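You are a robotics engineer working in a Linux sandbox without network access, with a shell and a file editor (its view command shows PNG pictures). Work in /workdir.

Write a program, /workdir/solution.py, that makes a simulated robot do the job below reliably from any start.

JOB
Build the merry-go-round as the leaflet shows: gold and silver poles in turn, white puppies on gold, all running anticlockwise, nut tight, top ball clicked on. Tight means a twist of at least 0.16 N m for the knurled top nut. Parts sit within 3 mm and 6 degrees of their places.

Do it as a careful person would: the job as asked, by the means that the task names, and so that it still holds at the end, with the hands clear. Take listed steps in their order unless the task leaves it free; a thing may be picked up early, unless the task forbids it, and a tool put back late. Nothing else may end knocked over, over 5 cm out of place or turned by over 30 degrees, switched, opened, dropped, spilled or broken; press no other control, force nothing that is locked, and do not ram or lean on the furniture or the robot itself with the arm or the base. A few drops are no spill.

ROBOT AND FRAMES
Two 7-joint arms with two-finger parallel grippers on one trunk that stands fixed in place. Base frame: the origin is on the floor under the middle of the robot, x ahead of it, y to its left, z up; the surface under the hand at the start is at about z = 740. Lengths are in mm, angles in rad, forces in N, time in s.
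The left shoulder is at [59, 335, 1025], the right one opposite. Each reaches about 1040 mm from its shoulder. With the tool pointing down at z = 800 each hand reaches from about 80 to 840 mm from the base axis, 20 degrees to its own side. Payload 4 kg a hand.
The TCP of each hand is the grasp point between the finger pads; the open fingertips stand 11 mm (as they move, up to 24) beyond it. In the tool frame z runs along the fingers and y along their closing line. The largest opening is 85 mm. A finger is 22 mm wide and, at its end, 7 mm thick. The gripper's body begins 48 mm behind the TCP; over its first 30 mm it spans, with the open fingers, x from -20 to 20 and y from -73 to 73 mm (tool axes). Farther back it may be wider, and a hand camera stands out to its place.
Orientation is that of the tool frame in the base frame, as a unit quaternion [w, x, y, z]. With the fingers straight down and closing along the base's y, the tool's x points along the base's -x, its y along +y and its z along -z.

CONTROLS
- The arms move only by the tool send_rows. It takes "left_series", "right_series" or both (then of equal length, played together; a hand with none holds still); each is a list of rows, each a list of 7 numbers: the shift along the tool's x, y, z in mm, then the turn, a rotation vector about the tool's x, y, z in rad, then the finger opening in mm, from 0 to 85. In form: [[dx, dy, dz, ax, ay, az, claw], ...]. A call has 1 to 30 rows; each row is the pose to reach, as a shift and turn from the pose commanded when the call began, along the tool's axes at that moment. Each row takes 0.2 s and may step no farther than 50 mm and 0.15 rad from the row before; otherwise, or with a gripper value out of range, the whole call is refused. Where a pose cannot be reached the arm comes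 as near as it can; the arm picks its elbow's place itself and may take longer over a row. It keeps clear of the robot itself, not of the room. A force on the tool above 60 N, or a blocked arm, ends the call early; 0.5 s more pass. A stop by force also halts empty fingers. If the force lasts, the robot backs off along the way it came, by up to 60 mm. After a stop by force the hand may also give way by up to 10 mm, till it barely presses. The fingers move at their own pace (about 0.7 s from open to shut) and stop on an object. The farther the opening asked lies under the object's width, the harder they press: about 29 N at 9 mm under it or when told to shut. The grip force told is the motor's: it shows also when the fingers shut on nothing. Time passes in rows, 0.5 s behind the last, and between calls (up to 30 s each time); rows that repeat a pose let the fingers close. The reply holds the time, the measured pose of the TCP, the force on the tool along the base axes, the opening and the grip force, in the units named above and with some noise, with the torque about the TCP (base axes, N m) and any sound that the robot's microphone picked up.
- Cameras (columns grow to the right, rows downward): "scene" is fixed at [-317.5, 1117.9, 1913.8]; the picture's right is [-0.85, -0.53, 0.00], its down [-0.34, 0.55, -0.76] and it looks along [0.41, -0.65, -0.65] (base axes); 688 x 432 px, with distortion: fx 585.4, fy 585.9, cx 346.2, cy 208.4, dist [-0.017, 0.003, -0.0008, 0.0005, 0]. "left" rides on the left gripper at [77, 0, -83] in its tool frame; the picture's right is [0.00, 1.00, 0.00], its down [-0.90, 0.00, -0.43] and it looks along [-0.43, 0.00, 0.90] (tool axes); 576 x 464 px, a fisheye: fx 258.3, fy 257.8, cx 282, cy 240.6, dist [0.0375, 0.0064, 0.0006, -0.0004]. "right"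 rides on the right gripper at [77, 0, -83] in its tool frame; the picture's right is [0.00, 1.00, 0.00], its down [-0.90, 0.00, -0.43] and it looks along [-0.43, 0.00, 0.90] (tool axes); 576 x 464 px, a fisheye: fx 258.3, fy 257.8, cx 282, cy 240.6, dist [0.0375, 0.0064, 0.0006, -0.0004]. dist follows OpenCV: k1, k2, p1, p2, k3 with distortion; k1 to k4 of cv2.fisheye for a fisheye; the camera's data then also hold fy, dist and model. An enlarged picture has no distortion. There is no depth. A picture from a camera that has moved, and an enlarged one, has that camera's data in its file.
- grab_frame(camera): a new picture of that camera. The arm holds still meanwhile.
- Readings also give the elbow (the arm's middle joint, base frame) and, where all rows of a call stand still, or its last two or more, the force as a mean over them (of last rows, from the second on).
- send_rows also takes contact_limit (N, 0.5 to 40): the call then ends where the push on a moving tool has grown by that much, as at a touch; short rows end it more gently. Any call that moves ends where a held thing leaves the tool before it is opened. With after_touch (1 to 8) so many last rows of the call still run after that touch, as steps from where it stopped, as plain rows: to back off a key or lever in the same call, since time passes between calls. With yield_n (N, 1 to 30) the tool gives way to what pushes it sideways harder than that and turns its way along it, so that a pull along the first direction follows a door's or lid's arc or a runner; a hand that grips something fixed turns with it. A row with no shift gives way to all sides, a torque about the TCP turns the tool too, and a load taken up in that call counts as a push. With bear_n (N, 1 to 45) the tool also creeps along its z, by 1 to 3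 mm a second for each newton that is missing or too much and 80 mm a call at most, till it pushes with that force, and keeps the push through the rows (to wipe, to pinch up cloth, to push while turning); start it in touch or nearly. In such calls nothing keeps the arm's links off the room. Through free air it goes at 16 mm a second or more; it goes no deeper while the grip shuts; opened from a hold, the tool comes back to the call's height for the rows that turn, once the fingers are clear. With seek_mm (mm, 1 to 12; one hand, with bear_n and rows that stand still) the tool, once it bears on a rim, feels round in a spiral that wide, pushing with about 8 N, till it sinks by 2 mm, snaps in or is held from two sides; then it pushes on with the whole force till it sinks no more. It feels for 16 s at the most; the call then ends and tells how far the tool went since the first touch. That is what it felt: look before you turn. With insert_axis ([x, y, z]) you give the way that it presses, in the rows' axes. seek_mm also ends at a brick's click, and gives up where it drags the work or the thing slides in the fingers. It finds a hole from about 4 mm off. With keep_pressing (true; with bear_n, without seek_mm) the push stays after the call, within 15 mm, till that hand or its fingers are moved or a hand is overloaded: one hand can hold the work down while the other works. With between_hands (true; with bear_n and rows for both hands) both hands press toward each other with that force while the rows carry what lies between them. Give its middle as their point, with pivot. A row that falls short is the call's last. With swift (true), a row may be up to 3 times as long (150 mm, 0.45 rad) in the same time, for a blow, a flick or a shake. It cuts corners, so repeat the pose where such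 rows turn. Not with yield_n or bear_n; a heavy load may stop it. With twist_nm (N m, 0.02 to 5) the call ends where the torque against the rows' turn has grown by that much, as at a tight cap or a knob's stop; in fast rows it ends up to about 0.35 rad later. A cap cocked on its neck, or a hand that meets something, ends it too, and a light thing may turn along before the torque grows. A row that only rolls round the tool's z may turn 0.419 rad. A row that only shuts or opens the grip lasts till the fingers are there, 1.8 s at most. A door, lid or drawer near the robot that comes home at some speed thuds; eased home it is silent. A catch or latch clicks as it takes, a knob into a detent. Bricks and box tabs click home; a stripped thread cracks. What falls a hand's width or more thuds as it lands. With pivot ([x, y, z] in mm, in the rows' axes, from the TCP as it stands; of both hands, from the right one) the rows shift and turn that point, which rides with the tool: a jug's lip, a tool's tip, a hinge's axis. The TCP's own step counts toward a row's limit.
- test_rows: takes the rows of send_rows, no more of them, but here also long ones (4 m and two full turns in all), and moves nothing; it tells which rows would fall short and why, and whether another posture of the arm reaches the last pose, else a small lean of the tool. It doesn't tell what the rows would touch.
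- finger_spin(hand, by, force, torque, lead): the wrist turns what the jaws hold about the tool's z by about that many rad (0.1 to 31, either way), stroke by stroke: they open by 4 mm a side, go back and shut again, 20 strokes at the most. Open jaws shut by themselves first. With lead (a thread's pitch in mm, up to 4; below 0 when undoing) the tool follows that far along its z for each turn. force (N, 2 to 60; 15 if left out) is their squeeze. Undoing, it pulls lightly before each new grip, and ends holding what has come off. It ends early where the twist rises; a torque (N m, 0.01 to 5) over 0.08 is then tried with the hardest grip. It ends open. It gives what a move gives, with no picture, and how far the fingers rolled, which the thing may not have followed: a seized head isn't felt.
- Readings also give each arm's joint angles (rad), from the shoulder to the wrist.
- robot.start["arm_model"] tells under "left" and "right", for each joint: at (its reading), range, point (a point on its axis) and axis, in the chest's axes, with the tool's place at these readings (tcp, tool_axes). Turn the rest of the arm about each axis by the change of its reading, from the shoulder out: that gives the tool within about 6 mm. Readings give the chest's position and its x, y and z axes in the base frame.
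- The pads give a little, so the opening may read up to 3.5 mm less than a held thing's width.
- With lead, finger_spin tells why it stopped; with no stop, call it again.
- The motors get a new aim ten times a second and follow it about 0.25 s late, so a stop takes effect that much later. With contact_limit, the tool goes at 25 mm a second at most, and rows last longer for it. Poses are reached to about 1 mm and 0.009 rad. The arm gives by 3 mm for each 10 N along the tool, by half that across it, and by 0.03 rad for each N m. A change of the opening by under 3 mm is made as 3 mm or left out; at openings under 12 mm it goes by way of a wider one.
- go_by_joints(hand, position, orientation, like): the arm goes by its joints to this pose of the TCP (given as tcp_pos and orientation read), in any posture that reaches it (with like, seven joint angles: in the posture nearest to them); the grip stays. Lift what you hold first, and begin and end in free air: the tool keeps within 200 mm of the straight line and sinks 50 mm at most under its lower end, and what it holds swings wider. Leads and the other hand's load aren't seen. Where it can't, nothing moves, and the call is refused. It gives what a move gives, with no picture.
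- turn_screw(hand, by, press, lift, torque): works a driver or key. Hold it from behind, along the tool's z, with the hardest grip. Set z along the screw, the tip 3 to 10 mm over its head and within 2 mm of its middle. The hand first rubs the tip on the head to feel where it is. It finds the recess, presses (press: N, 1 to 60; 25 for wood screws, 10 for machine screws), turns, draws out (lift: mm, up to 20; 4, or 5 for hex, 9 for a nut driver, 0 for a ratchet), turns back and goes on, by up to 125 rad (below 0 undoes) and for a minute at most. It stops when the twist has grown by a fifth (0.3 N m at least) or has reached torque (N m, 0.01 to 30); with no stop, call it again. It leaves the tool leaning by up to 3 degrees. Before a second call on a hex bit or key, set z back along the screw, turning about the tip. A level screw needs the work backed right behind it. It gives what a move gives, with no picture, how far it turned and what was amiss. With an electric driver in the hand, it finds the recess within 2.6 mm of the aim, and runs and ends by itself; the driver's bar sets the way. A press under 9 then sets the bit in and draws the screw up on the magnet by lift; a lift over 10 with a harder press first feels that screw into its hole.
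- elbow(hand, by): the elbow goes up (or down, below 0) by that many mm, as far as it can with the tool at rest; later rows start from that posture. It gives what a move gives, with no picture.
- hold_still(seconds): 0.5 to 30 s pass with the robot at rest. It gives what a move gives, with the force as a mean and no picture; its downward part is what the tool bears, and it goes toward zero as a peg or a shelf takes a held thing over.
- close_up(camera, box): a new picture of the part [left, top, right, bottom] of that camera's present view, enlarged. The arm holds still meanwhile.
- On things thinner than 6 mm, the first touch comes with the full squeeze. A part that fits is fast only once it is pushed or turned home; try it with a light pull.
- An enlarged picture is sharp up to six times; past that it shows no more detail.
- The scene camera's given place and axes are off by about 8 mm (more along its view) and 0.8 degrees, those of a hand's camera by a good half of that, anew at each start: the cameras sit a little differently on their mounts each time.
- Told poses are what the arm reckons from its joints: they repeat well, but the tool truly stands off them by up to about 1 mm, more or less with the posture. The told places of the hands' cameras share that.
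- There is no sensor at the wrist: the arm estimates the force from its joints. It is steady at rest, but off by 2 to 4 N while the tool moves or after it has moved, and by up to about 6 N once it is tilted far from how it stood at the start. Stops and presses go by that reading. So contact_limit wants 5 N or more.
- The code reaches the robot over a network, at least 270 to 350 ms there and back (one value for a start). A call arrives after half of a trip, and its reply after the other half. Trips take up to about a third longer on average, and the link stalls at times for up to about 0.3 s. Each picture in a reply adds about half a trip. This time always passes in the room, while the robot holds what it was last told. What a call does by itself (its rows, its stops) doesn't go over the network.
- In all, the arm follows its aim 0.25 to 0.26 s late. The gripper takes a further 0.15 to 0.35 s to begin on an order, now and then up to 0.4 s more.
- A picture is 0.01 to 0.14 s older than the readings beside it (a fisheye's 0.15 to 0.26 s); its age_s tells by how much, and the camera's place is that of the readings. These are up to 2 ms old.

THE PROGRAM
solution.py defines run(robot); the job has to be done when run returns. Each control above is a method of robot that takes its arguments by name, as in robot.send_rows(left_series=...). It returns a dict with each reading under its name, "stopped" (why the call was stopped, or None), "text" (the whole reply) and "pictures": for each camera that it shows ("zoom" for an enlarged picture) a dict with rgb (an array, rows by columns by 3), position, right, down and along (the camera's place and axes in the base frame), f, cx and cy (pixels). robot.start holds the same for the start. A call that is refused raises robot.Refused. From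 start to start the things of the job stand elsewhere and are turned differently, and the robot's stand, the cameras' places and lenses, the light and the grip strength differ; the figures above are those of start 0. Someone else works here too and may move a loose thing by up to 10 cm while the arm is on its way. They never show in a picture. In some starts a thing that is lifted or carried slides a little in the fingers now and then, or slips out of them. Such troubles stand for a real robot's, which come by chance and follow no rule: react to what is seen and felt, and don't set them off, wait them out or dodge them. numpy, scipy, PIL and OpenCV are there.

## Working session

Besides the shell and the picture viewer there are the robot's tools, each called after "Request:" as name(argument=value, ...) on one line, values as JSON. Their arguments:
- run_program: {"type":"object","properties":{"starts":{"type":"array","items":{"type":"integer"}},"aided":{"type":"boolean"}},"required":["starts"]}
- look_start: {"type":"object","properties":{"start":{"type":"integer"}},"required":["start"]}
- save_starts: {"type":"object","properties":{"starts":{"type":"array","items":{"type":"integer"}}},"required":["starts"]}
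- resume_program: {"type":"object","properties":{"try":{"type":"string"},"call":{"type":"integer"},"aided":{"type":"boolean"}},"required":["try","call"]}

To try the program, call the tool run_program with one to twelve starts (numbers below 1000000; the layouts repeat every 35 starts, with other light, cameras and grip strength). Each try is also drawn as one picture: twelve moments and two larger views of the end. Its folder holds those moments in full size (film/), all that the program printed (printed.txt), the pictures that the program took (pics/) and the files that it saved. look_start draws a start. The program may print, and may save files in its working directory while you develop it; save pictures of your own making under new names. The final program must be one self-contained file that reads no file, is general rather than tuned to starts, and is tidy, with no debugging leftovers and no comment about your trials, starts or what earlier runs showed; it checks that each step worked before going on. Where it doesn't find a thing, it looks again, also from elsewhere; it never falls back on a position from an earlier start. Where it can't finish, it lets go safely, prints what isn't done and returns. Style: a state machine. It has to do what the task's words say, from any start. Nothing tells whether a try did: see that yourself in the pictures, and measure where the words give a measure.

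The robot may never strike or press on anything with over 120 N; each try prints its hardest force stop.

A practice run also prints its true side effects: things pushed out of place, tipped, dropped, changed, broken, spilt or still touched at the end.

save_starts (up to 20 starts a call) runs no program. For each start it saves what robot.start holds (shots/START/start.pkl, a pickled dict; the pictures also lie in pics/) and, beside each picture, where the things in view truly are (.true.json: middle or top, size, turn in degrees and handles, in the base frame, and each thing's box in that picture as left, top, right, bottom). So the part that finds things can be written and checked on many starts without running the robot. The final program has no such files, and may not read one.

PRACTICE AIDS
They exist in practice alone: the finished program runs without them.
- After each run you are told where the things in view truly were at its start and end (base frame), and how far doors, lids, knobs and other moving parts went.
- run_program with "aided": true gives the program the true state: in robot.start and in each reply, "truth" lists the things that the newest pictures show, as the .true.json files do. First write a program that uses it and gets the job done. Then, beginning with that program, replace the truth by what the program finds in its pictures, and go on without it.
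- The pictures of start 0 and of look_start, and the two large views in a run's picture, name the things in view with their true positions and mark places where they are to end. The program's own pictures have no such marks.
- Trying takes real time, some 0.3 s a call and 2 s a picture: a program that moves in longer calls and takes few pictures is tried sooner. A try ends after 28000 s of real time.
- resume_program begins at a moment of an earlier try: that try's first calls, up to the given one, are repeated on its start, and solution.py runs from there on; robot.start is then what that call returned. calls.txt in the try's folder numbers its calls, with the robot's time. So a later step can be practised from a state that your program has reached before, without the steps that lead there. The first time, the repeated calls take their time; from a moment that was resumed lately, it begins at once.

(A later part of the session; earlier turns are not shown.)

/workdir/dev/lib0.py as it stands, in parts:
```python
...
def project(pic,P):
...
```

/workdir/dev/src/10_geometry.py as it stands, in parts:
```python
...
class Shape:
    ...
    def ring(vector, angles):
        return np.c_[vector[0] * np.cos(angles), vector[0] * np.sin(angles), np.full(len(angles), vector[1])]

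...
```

View /workdir/dev/m1.png

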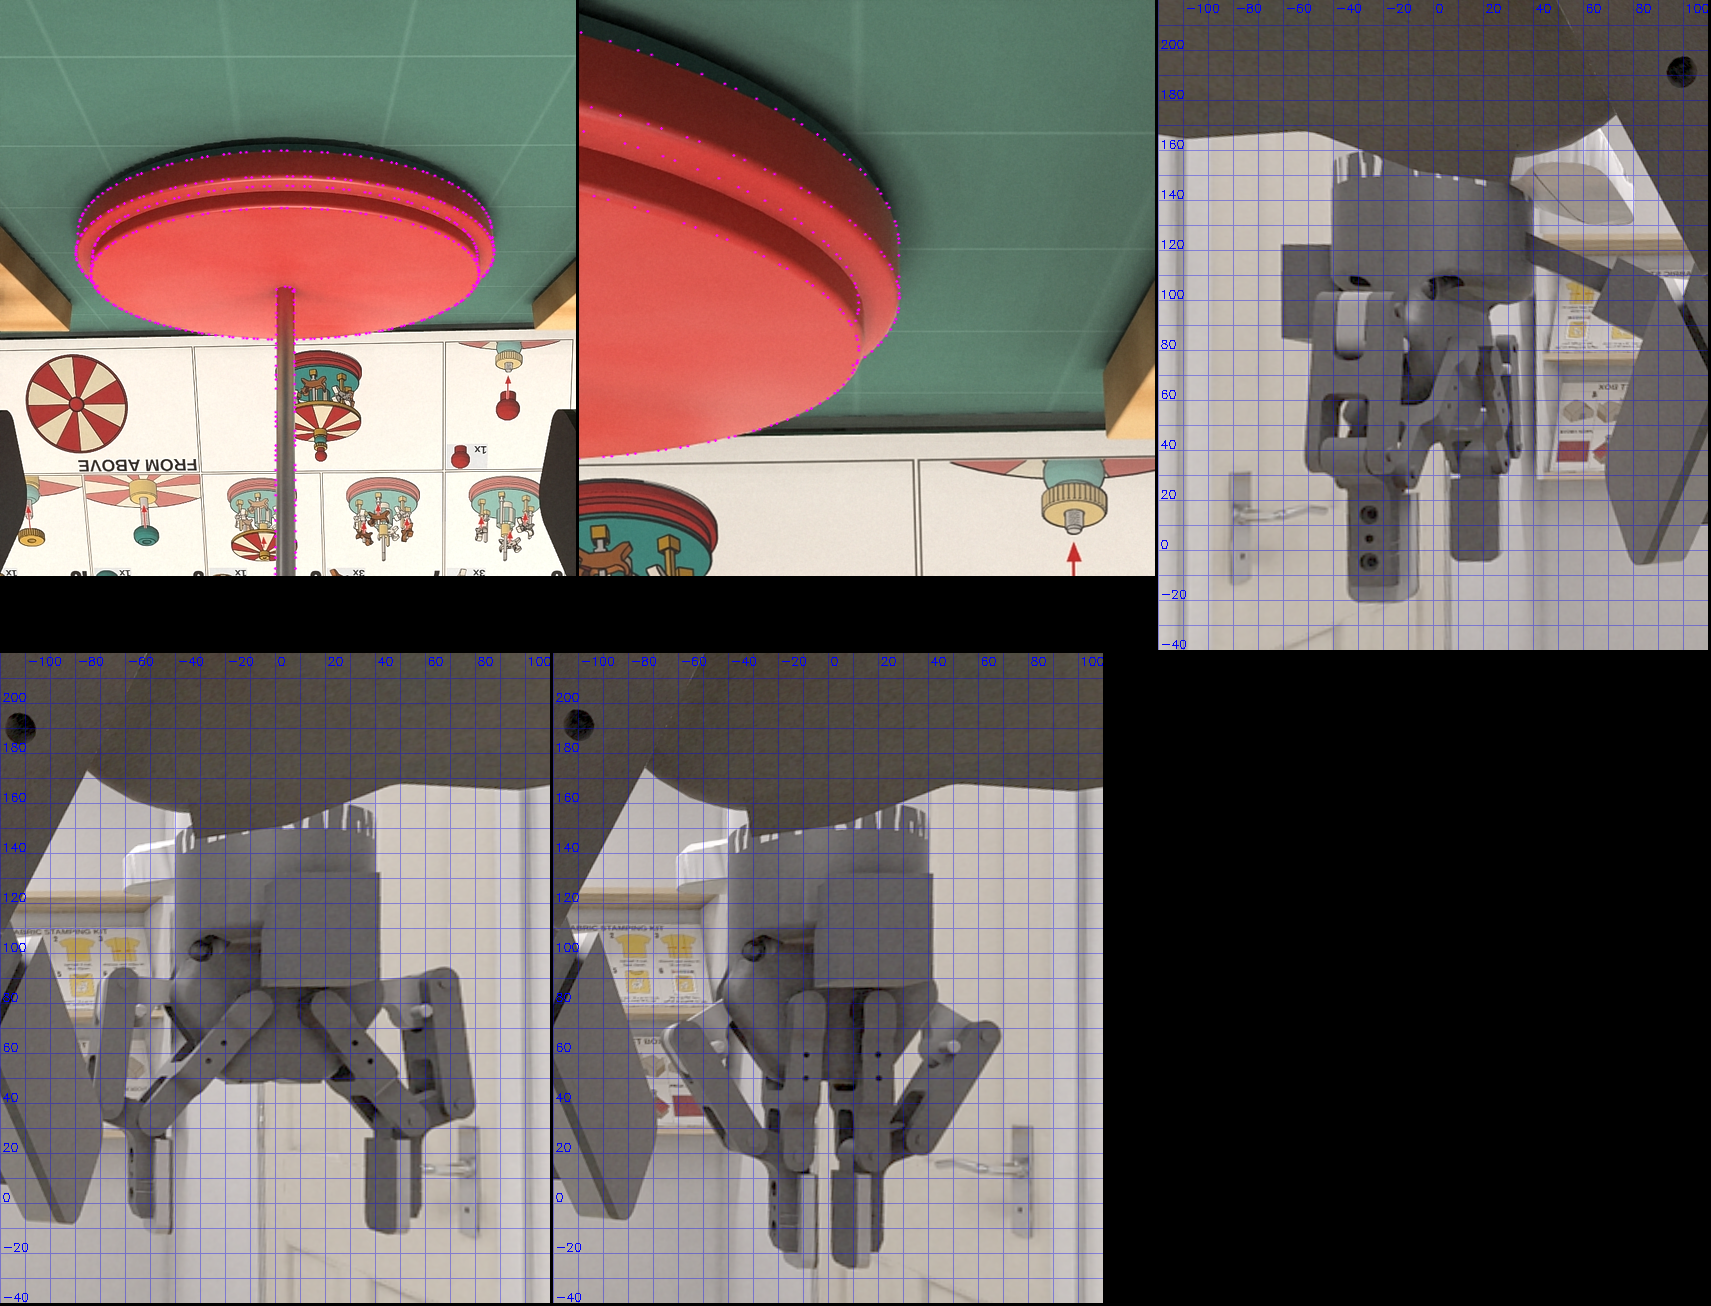

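```bash
cd /workdir/dev; cat > col1.py <<'E'
import sys; sys.path.insert(0,'.')
from lib0 import *
import json
D={}
for s in range(35):
    d=pickle.load(open(f'../shots/{s}/start.pkl','rb'))
    T=[t for c in ['scene','left','right'] for t in json.load(open(f'../shots/{s}/pics/000_{c}.true.json'))['things']]
    g=lambda n:[np.array(t['centre']) for t in T if n in t['name']]
    base=g('base')[0]; tt=g('turntable')[0]; ring=g('ring')[0]; pup=np.mean(g('puppy'),0); 
    def ringp(c,r,z,a0=0,a1=6.28): a=np.linspace(a0,a1,40); return np.c_[c[0]+r*np.cos(a),c[1]+r*np.sin(a),np.full(40,z)]
    for h in ('left','right'):
        p=d['pictures'][h]; im=p['rgb'].astype(float)
        def col(P):
            u=np.round(project(p,P)).astype(int); ok=(u[:,0]>0)&(u[:,0]<576)&(u[:,1]>0)&(u[:,1]<280)
            return np.median(im[u[ok,1],u[ok,0]],0) if ok.sum()>5 else np.full(3,np.nan)
        c={}
        c['green']=col(np.vstack([ringp(base,115,740,2.4,3.9),ringp(tt+[-80,0,0],200,740,1.3,1.8) if h=='left' else ringp(ring+[80,0,0],230,740,-1.8,-1.3)]))
        c['red']=col(ringp(base,50,764))
        if h=='left':
            c['wood']=col(ringp(tt,102,758,2,4.3)); c['teal']=col(ringp(tt,42,764)); c['white']=col(ringp(tt,9,785))
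        else:
            c['wood']=col(np.c_[np.full(40,ring[0]+28),ring[1]+np.linspace(-80,100,40),np.full(40,758)]); c['white']=col(ringp(ring,11,767))
        D[s,h]=c
for (s,h),c in D.items():
    if s%3==0: print(s,h,{k:np.nan_to_num(v).astype(int).tolist() for k,v in c.items()})
def ch(c): return np.log(c[[0,2]]/c[1])
for ref in (None,'green','wood'):
    print('ref',ref)
    for k in ('green','wood','red','teal','white'):
        a=np.array([ch(c[k])-(ch(c[ref]) if ref else 0) for c in D.values() if k in c]); print('  ',k,np.nanmean(a,0).round(2),np.nanstd(a,0).round(3),np.nanmin(a,0).round(2),np.nanmax(a,0).round(2))
E
python3 col1.py
```

```text
0 left {'green': [90, 125, 105], 'red': [229, 78, 70], 'wood': [223, 171, 114], 'teal': [80, 160, 150], 'white': [225, 230, 206]}
0 right {'green': [62, 87, 76], 'red': [172, 66, 60], 'wood': [156, 122, 84], 'white': [209, 206, 199]}
3 left {'green': [89, 120, 100], 'red': [210, 68, 60], 'wood': [211, 160, 106], 'teal': [70, 135, 124], 'white': [243, 228, 200]}
3 right {'green': [81, 110, 91], 'red': [208, 71, 62], 'wood': [213, 163, 111], 'white': [253, 247, 236]}
6 left {'green': [125, 164, 130], 'red': [220, 75, 64], 'wood': [254, 213, 131], 'teal': [98, 166, 152], 'white': [254, 253, 223]}
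6 right {'green': [57, 80, 66], 'red': [170, 65, 57], 'wood': [151, 112, 77], 'white': [211, 198, 187]}
9 left {'green': [68, 90, 72], 'red': [186, 60, 51], 'wood': [192, 146, 98], 'teal': [79, 138, 125], 'white': [201, 195, 169]}
9 right {'green': [75, 100, 81], 'red': [225, 82, 75], 'wood': [196, 145, 98], 'white': [252, 235, 215]}
12 left {'green': [64, 87, 72], 'red': [166, 53, 44], 'wood': [177, 136, 90], 'teal': [64, 125, 113], 'white': [198, 187, 162]}
12 right {'green': [64, 87, 72], 'red': [167, 59, 50], 'wood': [141, 105, 68], 'white': [183, 172, 159]}
15 left {'green': [75, 111, 100], 'red': [184, 61, 58], 'wood': [166, 130, 89], 'teal': [69, 149, 148], 'white': [223, 221, 209]}
15 right {'green': [78, 117, 104], 'red': [201, 70, 64], 'wood': [199, 159, 113], 'white': [249, 249, 248]}
18 left {'green': [74, 105, 91], 'red': [192, 59, 53], 'wood': [193, 152, 107], 'teal': [72, 146, 141], 'white': [239, 231, 211]}
18 right {'green': [84, 122, 106], 'red': [223, 75, 70], 'wood': [206, 161, 111], 'white': [252, 249, 243]}
21 left {'green': [72, 101, 87], 'red': [186, 64, 57], 'wood': [189, 152, 109], 'teal': [77, 143, 136], 'white': [225, 220, 199]}
21 right {'green': [66, 98, 87], 'red': [182, 65, 61], 'wood': [171, 140, 104], 'white': [230, 234, 231]}
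24 left {'green': [78, 107, 91], 'red': [204, 67, 60], 'wood': [193, 148, 102], 'teal': [67, 135, 127], 'white': [223, 206, 182]}
24 right {'green': [80, 111, 93], 'red': [214, 72, 63], 'wood': [203, 154, 105], 'white': [254, 245, 232]}
27 left {'green': [78, 109, 91], 'red': [206, 66, 58], 'wood': [176, 134, 86], 'teal': [72, 145, 135], 'white': [0, 0, 0]}
27 right {'green': [85, 117, 100], 'red': [225, 74, 67], 'wood': [205, 154, 102], 'white': [254, 247, 237]}
30 left {'green': [63, 88, 72], 'red': [165, 52, 45], 'wood': [142, 104, 65], 'teal': [53, 109, 97], 'white': [191, 180, 153]}
30 right {'green': [70, 100, 80], 'red': [175, 59, 52], 'wood': [155, 118, 78], 'white': [202, 199, 182]}
33 left {'green': [64, 93, 84], 'red': [168, 64, 66], 'wood': [158, 123, 87], 'teal': [58, 118, 118], 'white': [195, 190, 178]}
33 right {'green': [58, 84, 76], 'red': [155, 60, 57], 'wood': [137, 105, 76], 'white': [196, 195, 192]}
ref None
   green [-0.34 -0.16] [0.037 0.033] [-0.41 -0.24] [-0.24 -0.1 ]
   wood [ 0.25 -0.38] [0.032 0.042] [ 0.18 -0.48] [ 0.34 -0.29]
   red [ 1.07 -0.11] [0.071 0.038] [ 0.84 -0.18] [1.23 0.02]
   teal [-0.68 -0.06] [0.078 0.029] [-0.81 -0.12] [-0.45  0.  ]
   white [ 0.02 -0.07] [0.041 0.055] [-0.08 -0.26] [0.27 0.01]
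ref green
   green [0. 0.] [0. 0.] [0. 0.] [0. 0.]
   wood [ 0.59 -0.22] [0.037 0.032] [ 0.45 -0.28] [ 0.64 -0.14]
   red [1.41 0.06] [0.074 0.019] [1.18 0.  ] [1.54 0.12]
   teal [-0.35  0.11] [0.057 0.013] [-0.43  0.08] [-0.13  0.15]
   white [0.36 0.09] [0.043 0.047] [ 0.24 -0.07] [0.52 0.2 ]
ref wood
   green [-0.59  0.22] [0.037 0.032] [-0.64  0.14] [-0.45  0.28]
   wood [0. 0.] [0. 0.] [0. 0.] [0. 0.]
   red [0.81 0.27] [0.071 0.034] [0.59 0.19] [0.96 0.37]
   teal [-0.93  0.33] [0.087 0.031] [-1.06  0.25] [-0.69  0.39]
   white [-0.23  0.31] [0.034 0.048] [-0.32  0.2 ] [-0.07  0.4 ]
```

```bash
cd /workdir; ls -la . dev dev/src runs; cat dev/src/10_geometry.py
```

```text
.:
total 32
drwxr-xr-x  7 agent agent 4096 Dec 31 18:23 .
drwxr-xr-x 22 root  root  4096 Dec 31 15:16 ..
drwxr-xr-x  4 agent agent 4096 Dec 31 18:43 dev
drwxr-xr-x  2 agent agent 4096 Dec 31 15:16 pics
drwxr-xr-x  7 agent agent 4096 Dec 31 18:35 runs
drwxr-xr-x 37 agent agent 4096 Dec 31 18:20 shots
-rw-r--r--  1 agent agent 2753 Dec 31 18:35 solution.py
drwxr-xr-x  3 agent agent 4096 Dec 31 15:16 start0

dev:
total 5012
drwxr-xr-x 4 agent agent    4096 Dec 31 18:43 .
drwxr-xr-x 7 agent agent    4096 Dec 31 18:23 ..
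drwxr-xr-x 2 agent agent    4096 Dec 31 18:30 __pycache__
-rw-r--r-- 1 agent agent     807 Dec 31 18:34 cal1.py
-rw-r--r-- 1 agent agent     990 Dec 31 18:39 cal2.py
-rw-r--r-- 1 agent agent    1828 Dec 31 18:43 col1.py
-rw-r--r-- 1 agent agent    5932 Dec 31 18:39 core0.py
-rw-r--r-- 1 agent agent     457 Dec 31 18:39 corr7.pkl
-rw-r--r-- 1 agent agent     730 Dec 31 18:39 dims.py
-rw-r--r-- 1 agent agent    2806 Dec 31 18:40 dims2.py
-rw-r--r-- 1 agent agent    2007 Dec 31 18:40 dims3.py
-rw-r--r-- 1 agent agent    3749 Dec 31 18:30 lib0.py
-rw-r--r-- 1 agent agent 2527488 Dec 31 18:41 m1.png
-rw-r--r-- 1 agent agent 2526733 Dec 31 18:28 m2.png
-rw-r--r-- 1 agent agent     787 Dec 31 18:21 mont.py
-rw-r--r-- 1 agent agent    1365 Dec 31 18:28 ortho0.py
-rw-r--r-- 1 agent agent     786 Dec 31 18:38 showlog.py
drwxr-xr-x 2 agent agent    4096 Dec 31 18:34 src
-rw-r--r-- 1 agent agent     531 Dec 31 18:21 summ.py

dev/src:
total 20
drwxr-xr-x 2 agent agent  4096 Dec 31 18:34 .
drwxr-xr-x 4 agent agent  4096 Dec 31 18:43 ..
-rw-r--r-- 1 agent agent 10450 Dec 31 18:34 10_geometry.py

runs:
total 28
drwxr-xr-x 7 agent agent 4096 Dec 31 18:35 .
drwxr-xr-x 7 agent agent 4096 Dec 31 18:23 ..
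drwxr-xr-x 4 agent agent 4096 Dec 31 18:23 003_start1
drwxr-xr-x 4 agent agent 4096 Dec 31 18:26 004_start1
drwxr-xr-x 4 agent agent 4096 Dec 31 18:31 005_start5
drwxr-xr-x 4 agent agent 4096 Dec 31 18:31 005_start7
drwxr-xr-x 4 agent agent 4096 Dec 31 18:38 006_start7
# ---------------------------------------------------------------- geometry

X, Y, Z = np.eye(3)


def unit(v):
    v = np.asarray(v, float)
    return v / np.maximum(np.linalg.norm(v, axis=-1, keepdims=True), 1e-9)


def turn(axis, angle):
    return Rotation.from_rotvec(np.asarray(axis, float) * angle).as_matrix()


def rotvec(R):
    return Rotation.from_matrix(R).as_rotvec()


def pose(p=(0, 0, 0), R=np.eye(3)):
    T = np.eye(4)
    T[:3, :3], T[:3, 3] = R, p
    return T


def inverse(T):
    return pose(-T[:3, :3].T @ T[:3, 3], T[:3, :3].T)


def carry(T, points):
    return np.asarray(points, float) @ T[:3, :3].T + T[:3, 3]


def shifted(T, by):
    return pose(T[:3, 3] + by, T[:3, :3])


def angle_between(a, b):
    return float(np.arccos(np.clip(unit(a) @ unit(b), -1, 1)))


def least_turn(a, b):
    """The shortest rotation that takes direction a to direction b."""
    axis = np.cross(a, b)
    if np.linalg.norm(axis) < 1e-9:
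        axis = np.cross(a, X if abs(a[0]) < 0.9 else Y)
    return turn(unit(axis), angle_between(a, b))


def heading(v):
    return float(np.arctan2(v[1], v[0]))


def wrap(angle, period=2 * np.pi):
    return (angle + period / 2) % period - period / 2


def flat(angle):
    return np.array([np.cos(angle), np.sin(angle), 0.0])


def thin_out(count, most):
    return np.unique(np.linspace(0, count - 1, min(count, most)).astype(int))


class Outline:
    """A closed polygon with its signed distance field."""
    CELL, MARGIN = 0.25, 24.0

    def __init__(self, corners):
        self.corners = np.array(corners, float)
        ahead = np.roll(self.corners, -1, axis=0)
        if (self.corners[:, 0] * ahead[:, 1] - self.corners[:, 1] * ahead[:, 0]).sum() < 0:
            self.corners = self.corners[::-1]
        self.sides = np.roll(self.corners, -1, axis=0) - self.corners
        self.normals = unit(self.sides[:, ::-1] * [1, -1])
        self.low, self.high = self.corners.min(0) - self.MARGIN, self.corners.max(0) + self.MARGIN
        width, height = np.ceil((self.high - self.low) / self.CELL).astype(int) + 1
        mask = np.zeros((height, width), np.uint8)
        cv2.fillPoly(mask, [np.round((self.corners - self.low) / self.CELL * 16).astype(np.int32)], 1, shift=4)
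        outside = cv2.distanceTransform(1 - mask, cv2.DIST_L2, 5)
        inside = cv2.distanceTransform(mask, cv2.DIST_L2, 5)
        self.field = (outside - inside + mask) * self.CELL

    def distance(self, u, v):
        cu, cv = np.clip(u, self.low[0], self.high[0]), np.clip(v, self.low[1], self.high[1])
        near = self.field[((cv - self.low[1]) / self.CELL + 0.5).astype(int),
                          ((cu - self.low[0]) / self.CELL + 0.5).astype(int)]
        return near + np.hypot(u - cu, v - cv)

    def walk(self, spacing):
        """Points along the sides, each with the number of its side."""
        counts = np.maximum(1, np.round(np.linalg.norm(self.sides, axis=1) / spacing)).astype(int)
        side = np.repeat(np.arange(len(counts)), counts)
        share = np.concatenate([(np.arange(n) + 0.5) / n for n in counts])
        return self.corners[side] + self.sides[side] * share[:, None], side


class Shape:
    """A rigid body: distance fields, edge samples and coloured surface samples.

    An edge sample is a point, its tangent and the normals of its two faces; a surface sample is a
    point and its normal.
    """

    def __init__(self, fields, edges, skin, colours):
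        self.fields, self.edges, self.skin, self.colours = fields, edges, skin, colours
        points = skin[:, 0]
        self.middle = (points.min(0) + points.max(0)) / 2
        self.radius = np.linalg.norm(points - self.middle, axis=1).max() + 2

    def __add__(self, other):
        return Shape(self.fields + other.fields, np.concatenate([self.edges, other.edges]),
                     np.concatenate([self.skin, other.skin]), np.concatenate([self.colours, other.colours]))

    def at(self, T):
        def move(samples):
            moved = samples @ T[:3, :3].T
            moved[:, 0] += T[:3, 3]
            return moved
        back = inverse(T)
        return Shape([(field, frame @ back) for field, frame in self.fields],
                     move(self.edges), move(self.skin), self.colours)

    def distance(self, points):
        return np.min([field(carry(frame, points)) for field, frame in self.fields], axis=0)

    def hides(self, points, eye):
        """Which of the points lie behind this body, seen from the eye."""
        way = unit(eye - points)
        along = ((self.middle - points) * way).sum(1)
        miss = np.linalg.norm(points + along[:, None] * way - self.middle, axis=1)
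        hidden = np.zeros(len(points), bool)
        travelled = np.maximum(0.8, along - self.radius)
        end = np.minimum(along + self.radius, np.linalg.norm(eye - points, axis=1) - 30)
        live = np.flatnonzero((miss < self.radius) & (travelled < end))
        for step in range(30):
            if not len(live):
                break
            gap = self.distance(points[live] + way[live] * travelled[live, None])
            hidden[live] = gap < -0.3
            travelled[live] += np.maximum(gap, 0.8 + 0.1 * step)
            live = live[~hidden[live] & (travelled[live] < end[live])]
        return hidden

    def contour(self, eye, most):
        """Edge points seen from the eye, the direction across each, and which ones are silhouette."""
        point, tangent, first, second = self.edges.transpose(1, 0, 2)
        sight = eye - point
        a, b = (first * sight).sum(1) > 0, (second * sight).sum(1) > 0
        crease = (first * second).sum(1) < np.cos(0.5)
        pick = np.flatnonzero((a != b) | (crease & a))
        pick = pick[thin_out(len(pick), 2 * most)]
        pick = pick[~self.hides(point[pick] + 0.3 * unit(first[pick] + second[pick]), eye)]
        pick = pick[thin_out(len(pick), most)]
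        across = unit(np.cross(tangent[pick], sight[pick]))
        across *= np.where((across * (first[pick] + second[pick])).sum(1) < 0, -1, 1)[:, None]
        return point[pick], across, (a != b)[pick]

    def face(self, eye, most):
        """Surface points well seen from the eye, with their colours."""
        point, normal = self.skin.transpose(1, 0, 2)
        pick = np.flatnonzero(((normal * unit(eye - point)).sum(1) > 0.35) & (self.colours >= 0))
        pick = np.random.default_rng(0).permutation(pick)[:2 * most]
        pick = pick[~self.hides(point[pick] + 0.3 * normal[pick], eye)][:most]
        return point[pick], self.colours[pick]


def lathe(profile, colour=-1, spacing=2.0):
    """A body turned about z from a closed profile of (radius, height) corners."""
    outline = Outline(profile)
    solid = outline.corners[:, 0].min() == 0
    mirrored = Outline([(r or -30, z) for r, z in outline.corners]) if solid else outline

    def ring(vector, angles):
        return np.c_[vector[0] * np.cos(angles), vector[0] * np.sin(angles), np.full(len(angles), vector[1])]

    def spread(radius):
        return np.linspace(0, 2 * np.pi, int(max(12, 2 * np.pi * radius / spacing)), endpoint=False)

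    edges, skin = [], []
    for k, corner in enumerate(outline.corners):
        if corner[0] > 0:
            angles = spread(1.5 * corner[0])
            edges.append(np.stack([ring(corner, angles), ring((1, 0), angles + np.pi / 2),
                                   ring(outline.normals[k - 1], angles), ring(outline.normals[k], angles)], 1))
    angles = np.linspace(0, 2 * np.pi, 72, endpoint=False)
    for point, k in zip(*outline.walk(spacing / 1.5)):
        if point[0] > 0 and outline.normals[k, 0] > 0.1:
            edges.append(np.stack([ring(point, angles), ring(unit(outline.sides[k]), angles),
                                   ring(outline.normals[k], angles - np.pi / 72),
                                   ring(outline.normals[k], angles + np.pi / 72)], 1))
    for point, k in zip(*outline.walk(spacing)):
        if point[0] > 0:
            skin.append(np.stack([ring(point, spread(point[0])), ring(outline.normals[k], spread(point[0]))], 1))
    skin = np.concatenate(skin)
    return Shape([(lambda p: mirrored.distance(np.hypot(p[:, 0], p[:, 1]), p[:, 2]), np.eye(4))],
                 np.concatenate(edges), skin, np.full(len(skin), colour))


def prism(corners, half_width, colour=-1, spacing=2.0):
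    """A body drawn out along y from an outline of (x, z) corners."""
    outline = Outline(corners)

    def lift(points, y):
        points = np.atleast_2d(points)
        return np.stack(np.broadcast_arrays(points[:, 0], y, points[:, 1]), 1)

    def samples(*columns):
        return np.stack(np.broadcast_arrays(*columns), 1)

    def field(p):
        across, along = outline.distance(p[:, 0], p[:, 2]), np.abs(p[:, 1]) - half_width
        return np.hypot(np.maximum(across, 0), np.maximum(along, 0)) + np.minimum(np.maximum(across, along), 0)

    def steps(low, high, size):
        count = max(1, round((high - low) / size))
        return low + (np.arange(count) + 0.5) * (high - low) / count

    (x0, z0), (x1, z1) = outline.corners.min(0), outline.corners.max(0)
    grid = np.stack(np.meshgrid(steps(x0, x1, spacing), steps(z0, z1, spacing)), -1).reshape(-1, 2)
    grid = grid[outline.distance(*grid.T) < 0]
    rim, side = outline.walk(spacing / 1.5)
    edges, skin = [], []
    for sign in (-1, 1):
        edges.append(samples(lift(rim, sign * half_width), lift(unit(outline.sides[side]), 0),
                             lift(outline.normals[side], 0), sign * Y))
        skin.append(samples(lift(grid, sign * half_width), sign * Y))
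    for y in steps(-half_width, half_width, spacing / 1.5):
        edges.append(samples(lift(outline.corners, y), Y, lift(np.roll(outline.normals, 1, 0), 0),
                             lift(outline.normals, 0)))
    rim, side = outline.walk(spacing)
    for y in steps(-half_width, half_width, spacing):
        skin.append(samples(lift(rim, y), lift(outline.normals[side], 0)))
    skin = np.concatenate(skin)
    return Shape([(field, np.eye(4))], np.concatenate(edges), skin, np.full(len(skin), colour))


def block(half_x, half_y, bottom, top, colour=-1, spacing=2.0):
    return prism([(-half_x, bottom), (half_x, bottom), (half_x, top), (-half_x, top)], half_y, colour, spacing)


def tube(bore, radius, bottom, top, colour=-1, spacing=2.0):
    return lathe([(bore, bottom), (radius, bottom), (radius, top), (bore, top)], colour, spacing)
```

```bash
cd /workdir; cat dev/core0.py; cat dev/lib0.py; cat dev/mont.py dev/showlog.py
```

```text
import numpy as np, cv2, pickle, time, sys
from scipy.spatial.transform import Rotation
from scipy import ndimage
exec(open('/workdir/dev/src/10_geometry.py').read())
class View:
    def __init__(s,pic,corr=np.eye(4)):
        s.pic=pic; R=np.column_stack([pic['right'],pic['down'],pic['along']]); R=Rotation.from_matrix(R).as_matrix()
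        s.told=pose(pic['position'],R); s.T=s.told@corr
        s.img=cv2.GaussianBlur(pic['rgb'].astype(np.float32),(0,0),0.9)
    @property
    def eye(s): return s.T[:3,3]
    def project(s,P):
        C=(np.asarray(P,float)-s.eye)@s.T[:3,:3]; p=s.pic
        return np.stack([p['cx']+p['f']*C[...,0]/C[...,2],p['cy']+p['f']*C[...,1]/C[...,2]],-1)
    def ray(s,u):
        p=s.pic; u=np.asarray(u,float); return unit(np.stack([(u[...,0]-p['cx'])/p['f'],(u[...,1]-p['cy'])/p['f'],np.ones(u.shape[:-1])],-1)@s.T[:3,:3].T)
    def sample(s,P,img=None):
        u=s.project(P).astype(np.float32)
        return cv2.remap(s.img if img is None else img,u[...,0],u[...,1],cv2.INTER_LINEAR,borderMode=cv2.BORDER_CONSTANT,borderValue=(np.nan,)*3)
def lines(v,shape,T,L,most=300):
    P,n,sil=shape.contour(carry(inverse(T),v.eye),most); P=carry(T,P); n=n@T[:3,:3].T
    px=np.linalg.norm(P-v.eye,axis=1).mean()/v.pic['f']
    s=np.arange(-L,L+1e-6,px/2)
    col=v.sample(P[:,None]+s[None,:,None]*n[:,None])
    g=np.nan_to_num(np.linalg.norm(np.gradient(np.sqrt(col+8),axis=1),axis=2))
    return P,n,s,g,px
def measure(v,shape,T,L):
    P,n,s,g,px=lines(v,shape,T,L*1.5)
    k=np.argmax(g*np.exp(-0.5*(s/L)**2),axis=1); k=np.clip(k,1,len(s)-2); i=np.arange(len(k))
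    for _ in range(3): k=np.clip(k+(g[i,k+1]>g[i,k])*1-(g[i,k-1]>g[i,k])*1,1,len(s)-2)
    a,b,c=g[i,k-1],g[i,k],g[i,k+1]
    d=s[k]+np.clip((a-c)/(2*(a-2*b+c)-1e-9),-1,1)*(s[1]-s[0])
    w=np.minimum(b/0.15,1)*(b>0.03)
    return P,n,d,w,px
def draw(v,items,scale=1):
    im=cv2.resize(v.pic['rgb'][...,::-1].copy(),None,fx=scale,fy=scale,interpolation=cv2.INTER_CUBIC)
    for shape,T in items:
        P,n,sil=shape.contour(carry(inverse(T),v.eye),500)
        for u in v.project(carry(T,P)): cv2.circle(im,tuple(np.round(((u+0.5)*scale-0.5)*8).astype(int).tolist()),6,(255,0,255),-1,cv2.LINE_AA,3)
    return im
def calibrate(views,shape,T,Ls=(8,5,3,2,1.5,1,1,.7,.5,.5),freez=True,verbose=True):
    corr=np.eye(4)
    for L in Ls:
        A=[];b=[];W=[];ids=[]
        for k,v in enumerate(views):
            v.T=v.told@corr
            P,n,d,w,px=measure(v,shape,T,max(L,2*0.3))
            Rc=v.T[:3,:3]
            A.append(np.c_[n*[1,1,freez],-n@Rc,-np.cross(P-v.eye,n)@Rc]); b.append(d); W.append(w); ids.append(np.full(len(d),k))
        A=np.vstack(A);b=np.concatenate(b);W=np.concatenate(W);ids=np.concatenate(ids)
        x=np.zeros(9)
        for it in range(8):
            r=b-A@x; w=W/(1+(r/(0.15+L/4*0.7**it))**2)
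            x=np.linalg.solve(A.T@(A*w[:,None])+1e-6*np.eye(9),A.T@(w*b))
        T=shifted(T,x[:3]); corr=corr@pose(x[3:6],Rotation.from_rotvec(x[6:]).as_matrix())
    for v in views: v.T=v.told@corr
    if verbose:
        print('obj',T[:3,3].round(2),'corr',corr[:3,3].round(2),np.degrees(rotvec(corr[:3,:3])).round(3),'med res',np.median(abs(r)).round(3),'mean',np.average(r,weights=w).round(3))
        for k,v in enumerate(views):
            m=ids==k; a=A[m][:,:3]; dx=np.linalg.lstsq(a[:,:2]*w[m,None],r[m]*w[m],rcond=None)[0]
            print('  ',dx.round(2),end='')
        print()
    return corr,T
def calibrate2(views,shape,T,Ls=(8,5,3,2,1.5,1,1,.7,.5,.5)):
    corr=np.eye(4)
    for L in Ls:
        A=[];b=[];W=[]
        for k,v in enumerate(views):
            v.T=v.told@corr
            P,n,d,w,px=measure(v,shape,T,L); Rc=v.T[:3,:3]
            A.append(np.c_[n,-n@Rc,-np.cross(P-v.eye,n)@Rc,np.ones(len(n)),np.full(len(n),px)]); b.append(d); W.append(w)
        A=np.vstack(A);b=np.concatenate(b);W=np.concatenate(W); x=np.zeros(11)
        for it in range(8):
            r=b-A@x; w=W/(1+(r/(0.15+L/4*0.7**it))**2)
            x=np.linalg.solve(A.T@(A*w[:,None])+np.diag([1e-6]*9+[1,1]),A.T@(w*b))
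        T=shifted(T,x[:3]); corr=corr@pose(x[3:6],Rotation.from_rotvec(x[6:9]).as_matrix())
    for v in views: v.T=v.told@corr
    print('obj',T[:3,3].round(2),'corr',corr[:3,3].round(2),np.degrees(rotvec(corr[:3,:3])).round(3),'dil',x[9:].round(2),'res',np.median(abs(r)).round(3))
    return corr,T
def mkview(e,corr=np.eye(4)):
    v=View(e['pic']); a=np.radians(25.5); C=np.array([[0,1,0],[-np.cos(a),0,-np.sin(a)],[-np.sin(a),0,np.cos(a)]]).T
    Rt=v.told[:3,:3]@C.T; v.told[:3,3]=e['p']+Rt@[76.8,0,-82.7]; v.T=v.told@corr; v.tool=pose(e['p'],Rt); return v
def plane(v,o,a,b,ra,rb,res,step=5):
    """picture on the plane o+u*a+w*b with a mm grid; b is up"""
    us=np.arange(ra[0],ra[1],res); ws=np.arange(rb[1],rb[0],-res)
    P=np.array(o,float)+us[None,:,None]*np.array(a,float)+ws[:,None,None]*np.array(b,float)
    im=np.nan_to_num(v.sample(P,v.pic['rgb'].astype(np.float32))).astype(np.uint8)[...,::-1].copy(); ov=im.copy()
    for u in range(int(np.ceil(ra[0]/step))*step,int(ra[1]),step):
        x=int(round((u-ra[0])/res)); cv2.line(ov,(x,0),(x,len(ws)),(255,0,0),1)
        if u%(2*step)==0: cv2.putText(im,str(u),(x+2,12),0,0.4,(255,0,0),1);cv2.putText(ov,str(u),(x+2,12),0,0.4,(255,0,0),1)
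    for w in range(int(np.ceil(rb[0]/step))*step,int(rb[1]),step):
        y=int(round((rb[1]-w)/res)); cv2.line(ov,(0,y),(len(us),y),(255,0,0),1)
        if w%(2*step)==0: cv2.putText(im,str(w),(2,y-2),0,0.4,(255,0,0),1);cv2.putText(ov,str(w),(2,y-2),0,0.4,(255,0,0),1)
    return cv2.addWeighted(im,0.65,ov,0.35,0)
def tile(ims,cols,out='/workdir/dev/m1.png'):
    rows=[]
    for k in range(0,len(ims),cols):
        r=ims[k:k+cols]; h=max(i.shape[0] for i in r); rows.append(np.hstack([np.pad(i,((0,h-i.shape[0]),(0,3),(0,0))) for i in r]))
    w=max(r.shape[1] for r in rows); cv2.imwrite(out,np.vstack([np.pad(r,((0,3),(0,w-r.shape[1]),(0,0))) for r in rows]))
import numpy as np, cv2, pickle, time
from scipy.spatial.transform import Rotation as Rot
def q2R(q): return Rot.from_quat([q[1],q[2],q[3],q[0]]).as_matrix()
def R2q(R):
    q=Rot.from_matrix(R).as_quat(); return [float(q[3]),float(q[0]),float(q[1]),float(q[2])]
def rz(a): return Rot.from_euler('z',a).as_matrix()
def ry(a): return Rot.from_euler('y',a).as_matrix()
def rx(a): return Rot.from_euler('x',a).as_matrix()
DOWN=np.diag([-1.,1,-1])
def toolR(yaw,tilt=0):
    """yaw 0: camera toward robot (-x). tilt>0: tool tip swings toward its +x side (camera rises)"""
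    return rz(np.radians(yaw))@DOWN@ry(np.radians(tilt))
class H:
    def __init__(s,robot,name,st):
        s.robot=robot; s.n=name; s.st=st; s.claw=85
    @property
    def p(s): return np.array(s.st[s.n+'_tcp_pos'])
    @property
    def R(s): return q2R(s.st[s.n+'_orientation'])
    def upd(s,r):
        for k,v in r.items(): s.st[k]=v
        return r
    def rows(s,p,R,step=45,astep=0.14,claw=None):
        if claw is not None: s.claw=claw
        d=s.R.T@(np.array(p)-s.p); w=Rot.from_matrix(s.R.T@R).as_rotvec()
        n=max(1,int(np.ceil(max(np.linalg.norm(d)/step,np.linalg.norm(w)/astep))))
        return [[*(d*k/n),*(w*k/n),s.claw] for k in range(1,n+1)]
    def go(s,p,R=None,step=45,astep=0.14,claw=None,hold=0,**kw):
        if R is None: R=s.R
        rows=s.rows(p,R,step,astep,claw)
        rows=[[float(x) for x in r] for r in rows]
        if len(rows)+hold>30:
            s.upd(s.robot.send_rows(**{s.n+'_series':rows[:25]},**kw))
            return s.go(p,R,step,astep,claw,hold,**kw)
        rows+= [rows[-1]]*hold
        return s.upd(s.robot.send_rows(**{s.n+'_series':rows},**kw))
    def grab(s):
        r=s.robot.grab_frame(camera=s.n); s.upd(r); return r['pictures'][s.n]
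    def zoom(s,box):
        r=s.robot.close_up(camera=s.n,box=[int(round(b)) for b in box]); s.upd(r); return r['pictures']['zoom']
def project(pic,P):
    P=np.atleast_2d(np.asarray(P,float))
    C=(P-pic['position'])@np.array([pic['right'],pic['down'],pic['along']]).T
    f=pic['f']; fy=pic.get('fy',f)
    if pic.get('model')=='fisheye':
        r=np.hypot(C[:,0],C[:,1]); th=np.arctan2(r,C[:,2]); k=pic['dist']; t2=th*th
        td=th*(1+t2*(k[0]+t2*(k[1]+t2*(k[2]+t2*k[3])))); s=td/np.maximum(r,1e-9)
        return np.c_[pic['cx']+f*s*C[:,0],pic['cy']+fy*s*C[:,1]]
    x=C[:,0]/C[:,2]; y=C[:,1]/C[:,2]
    if pic.get('model')=='radial':
        k=pic['dist']; r2=x*x+y*y; g=1+r2*(k[0]+r2*(k[1]+r2*k[4]))
        x,y=x*g+2*k[2]*x*y+k[3]*(r2+2*x*x),y*g+k[2]*(r2+2*y*y)+2*k[3]*x*y
    return np.c_[pic['cx']+f*x,pic['cy']+fy*y]
def things(st,name): return [np.array(t['centre']) for t in st['truth'] if name in t['name']]
MOUNT=np.array([77.,0,-83]); A=np.radians(25.5)
CAMAX=np.array([[0,1,0],[-np.cos(A),0,-np.sin(A)],[-np.sin(A),0,np.cos(A)]])
def fisheye_at(h):
    p=dict(h.robot.start['pictures'][h.n]); R=h.R
    p['position']=h.p+R@MOUNT; p['right'],p['down'],p['along']=(R@CAMAX.T).T
    return p
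LOG=[]
def look(h,P,half,tag=''):
    h.upd(h.robot.hold_still(seconds=0.5))
    f=fisheye_at(h); u=project(f,P)[0]; s=max(48,half*258/np.linalg.norm(f['position']-np.array(P)))
    u=np.clip(u,[s,s],[576-s,464-s])
    pic=h.zoom([u[0]-s,u[1]-s,u[0]+s,u[1]+s])
    LOG.append(dict(hand=h.n,tag=tag,pic=pic,p=h.p,R=h.R,q=h.st[h.n+'_joint angles'],w=h.st[h.n+'_width'],truth=h.st.get('truth')))
    return pic
def save(): pickle.dump(LOG,open('log.pkl','wb'))
def aim(P,yaw,tilt,dist,off=(0,0)):
    """tool pose so the camera sees P at dist, at image angles off (deg right, down)"""
    R=toolR(yaw,tilt); d=np.array([np.tan(np.radians(off[0])),np.tan(np.radians(off[1])),1]); d/=np.linalg.norm(d)
    cam=np.array(P)-dist*(R@CAMAX.T@d)
    return cam-R@MOUNT,R
import cv2,sys,numpy as np
def mont(files,cols,out,scale=1,crop=None):
    ims=[]
    for f in files:
        im=cv2.imread(f)
        if crop: im=im[crop[1]:crop[3],crop[0]:crop[2]]
        im=cv2.resize(im,None,fx=scale,fy=scale,interpolation=cv2.INTER_CUBIC if scale>1 else cv2.INTER_AREA)
        cv2.putText(im,f.split('/')[1] if 'shots' in f else f.split('/')[-1],(5,18),0,0.6,(0,255,255),2)
        ims.append(im)
    h=max(i.shape[0] for i in ims); w=max(i.shape[1] for i in ims)
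    rows=(len(ims)+cols-1)//cols
    M=np.zeros((rows*h,cols*w,3),np.uint8)
    for k,i in enumerate(ims):
        M[k//cols*h:k//cols*h+i.shape[0],k%cols*w:k%cols*w+i.shape[1]]=i
    cv2.imwrite(out,M)
if __name__=='__main__':
    mont(sys.argv[4:],int(sys.argv[2]),sys.argv[1],float(sys.argv[3]))
import pickle,sys,cv2,numpy as np
def sheet(ims,cols,out,size=380):
    ims=[cv2.resize(i,None,fx=size/max(i.shape[:2]),fy=size/max(i.shape[:2]),interpolation=cv2.INTER_AREA) for i in ims]
    h=max(i.shape[0] for i in ims); w=max(i.shape[1] for i in ims); rows=(len(ims)+cols-1)//cols
    M=np.zeros((rows*h,cols*w,3),np.uint8)
    for k,i in enumerate(ims): M[k//cols*h:k//cols*h+i.shape[0],k%cols*w:k%cols*w+i.shape[1]]=i
    cv2.imwrite(out,M)
def label(im,t):
    im=np.ascontiguousarray(im); cv2.putText(im,t,(5,26),0,0.9,(0,0,0),4); cv2.putText(im,t,(5,26),0,0.9,(0,255,255),2); return im
if __name__=='__main__':
    L=pickle.load(open(sys.argv[1],'rb'))
    sheet([label(e['pic']['rgb'][...,::-1].copy(),f"{k} {e['tag']}") for k,e in enumerate(L)],7,'/workdir/dev/m1.png',285)
```

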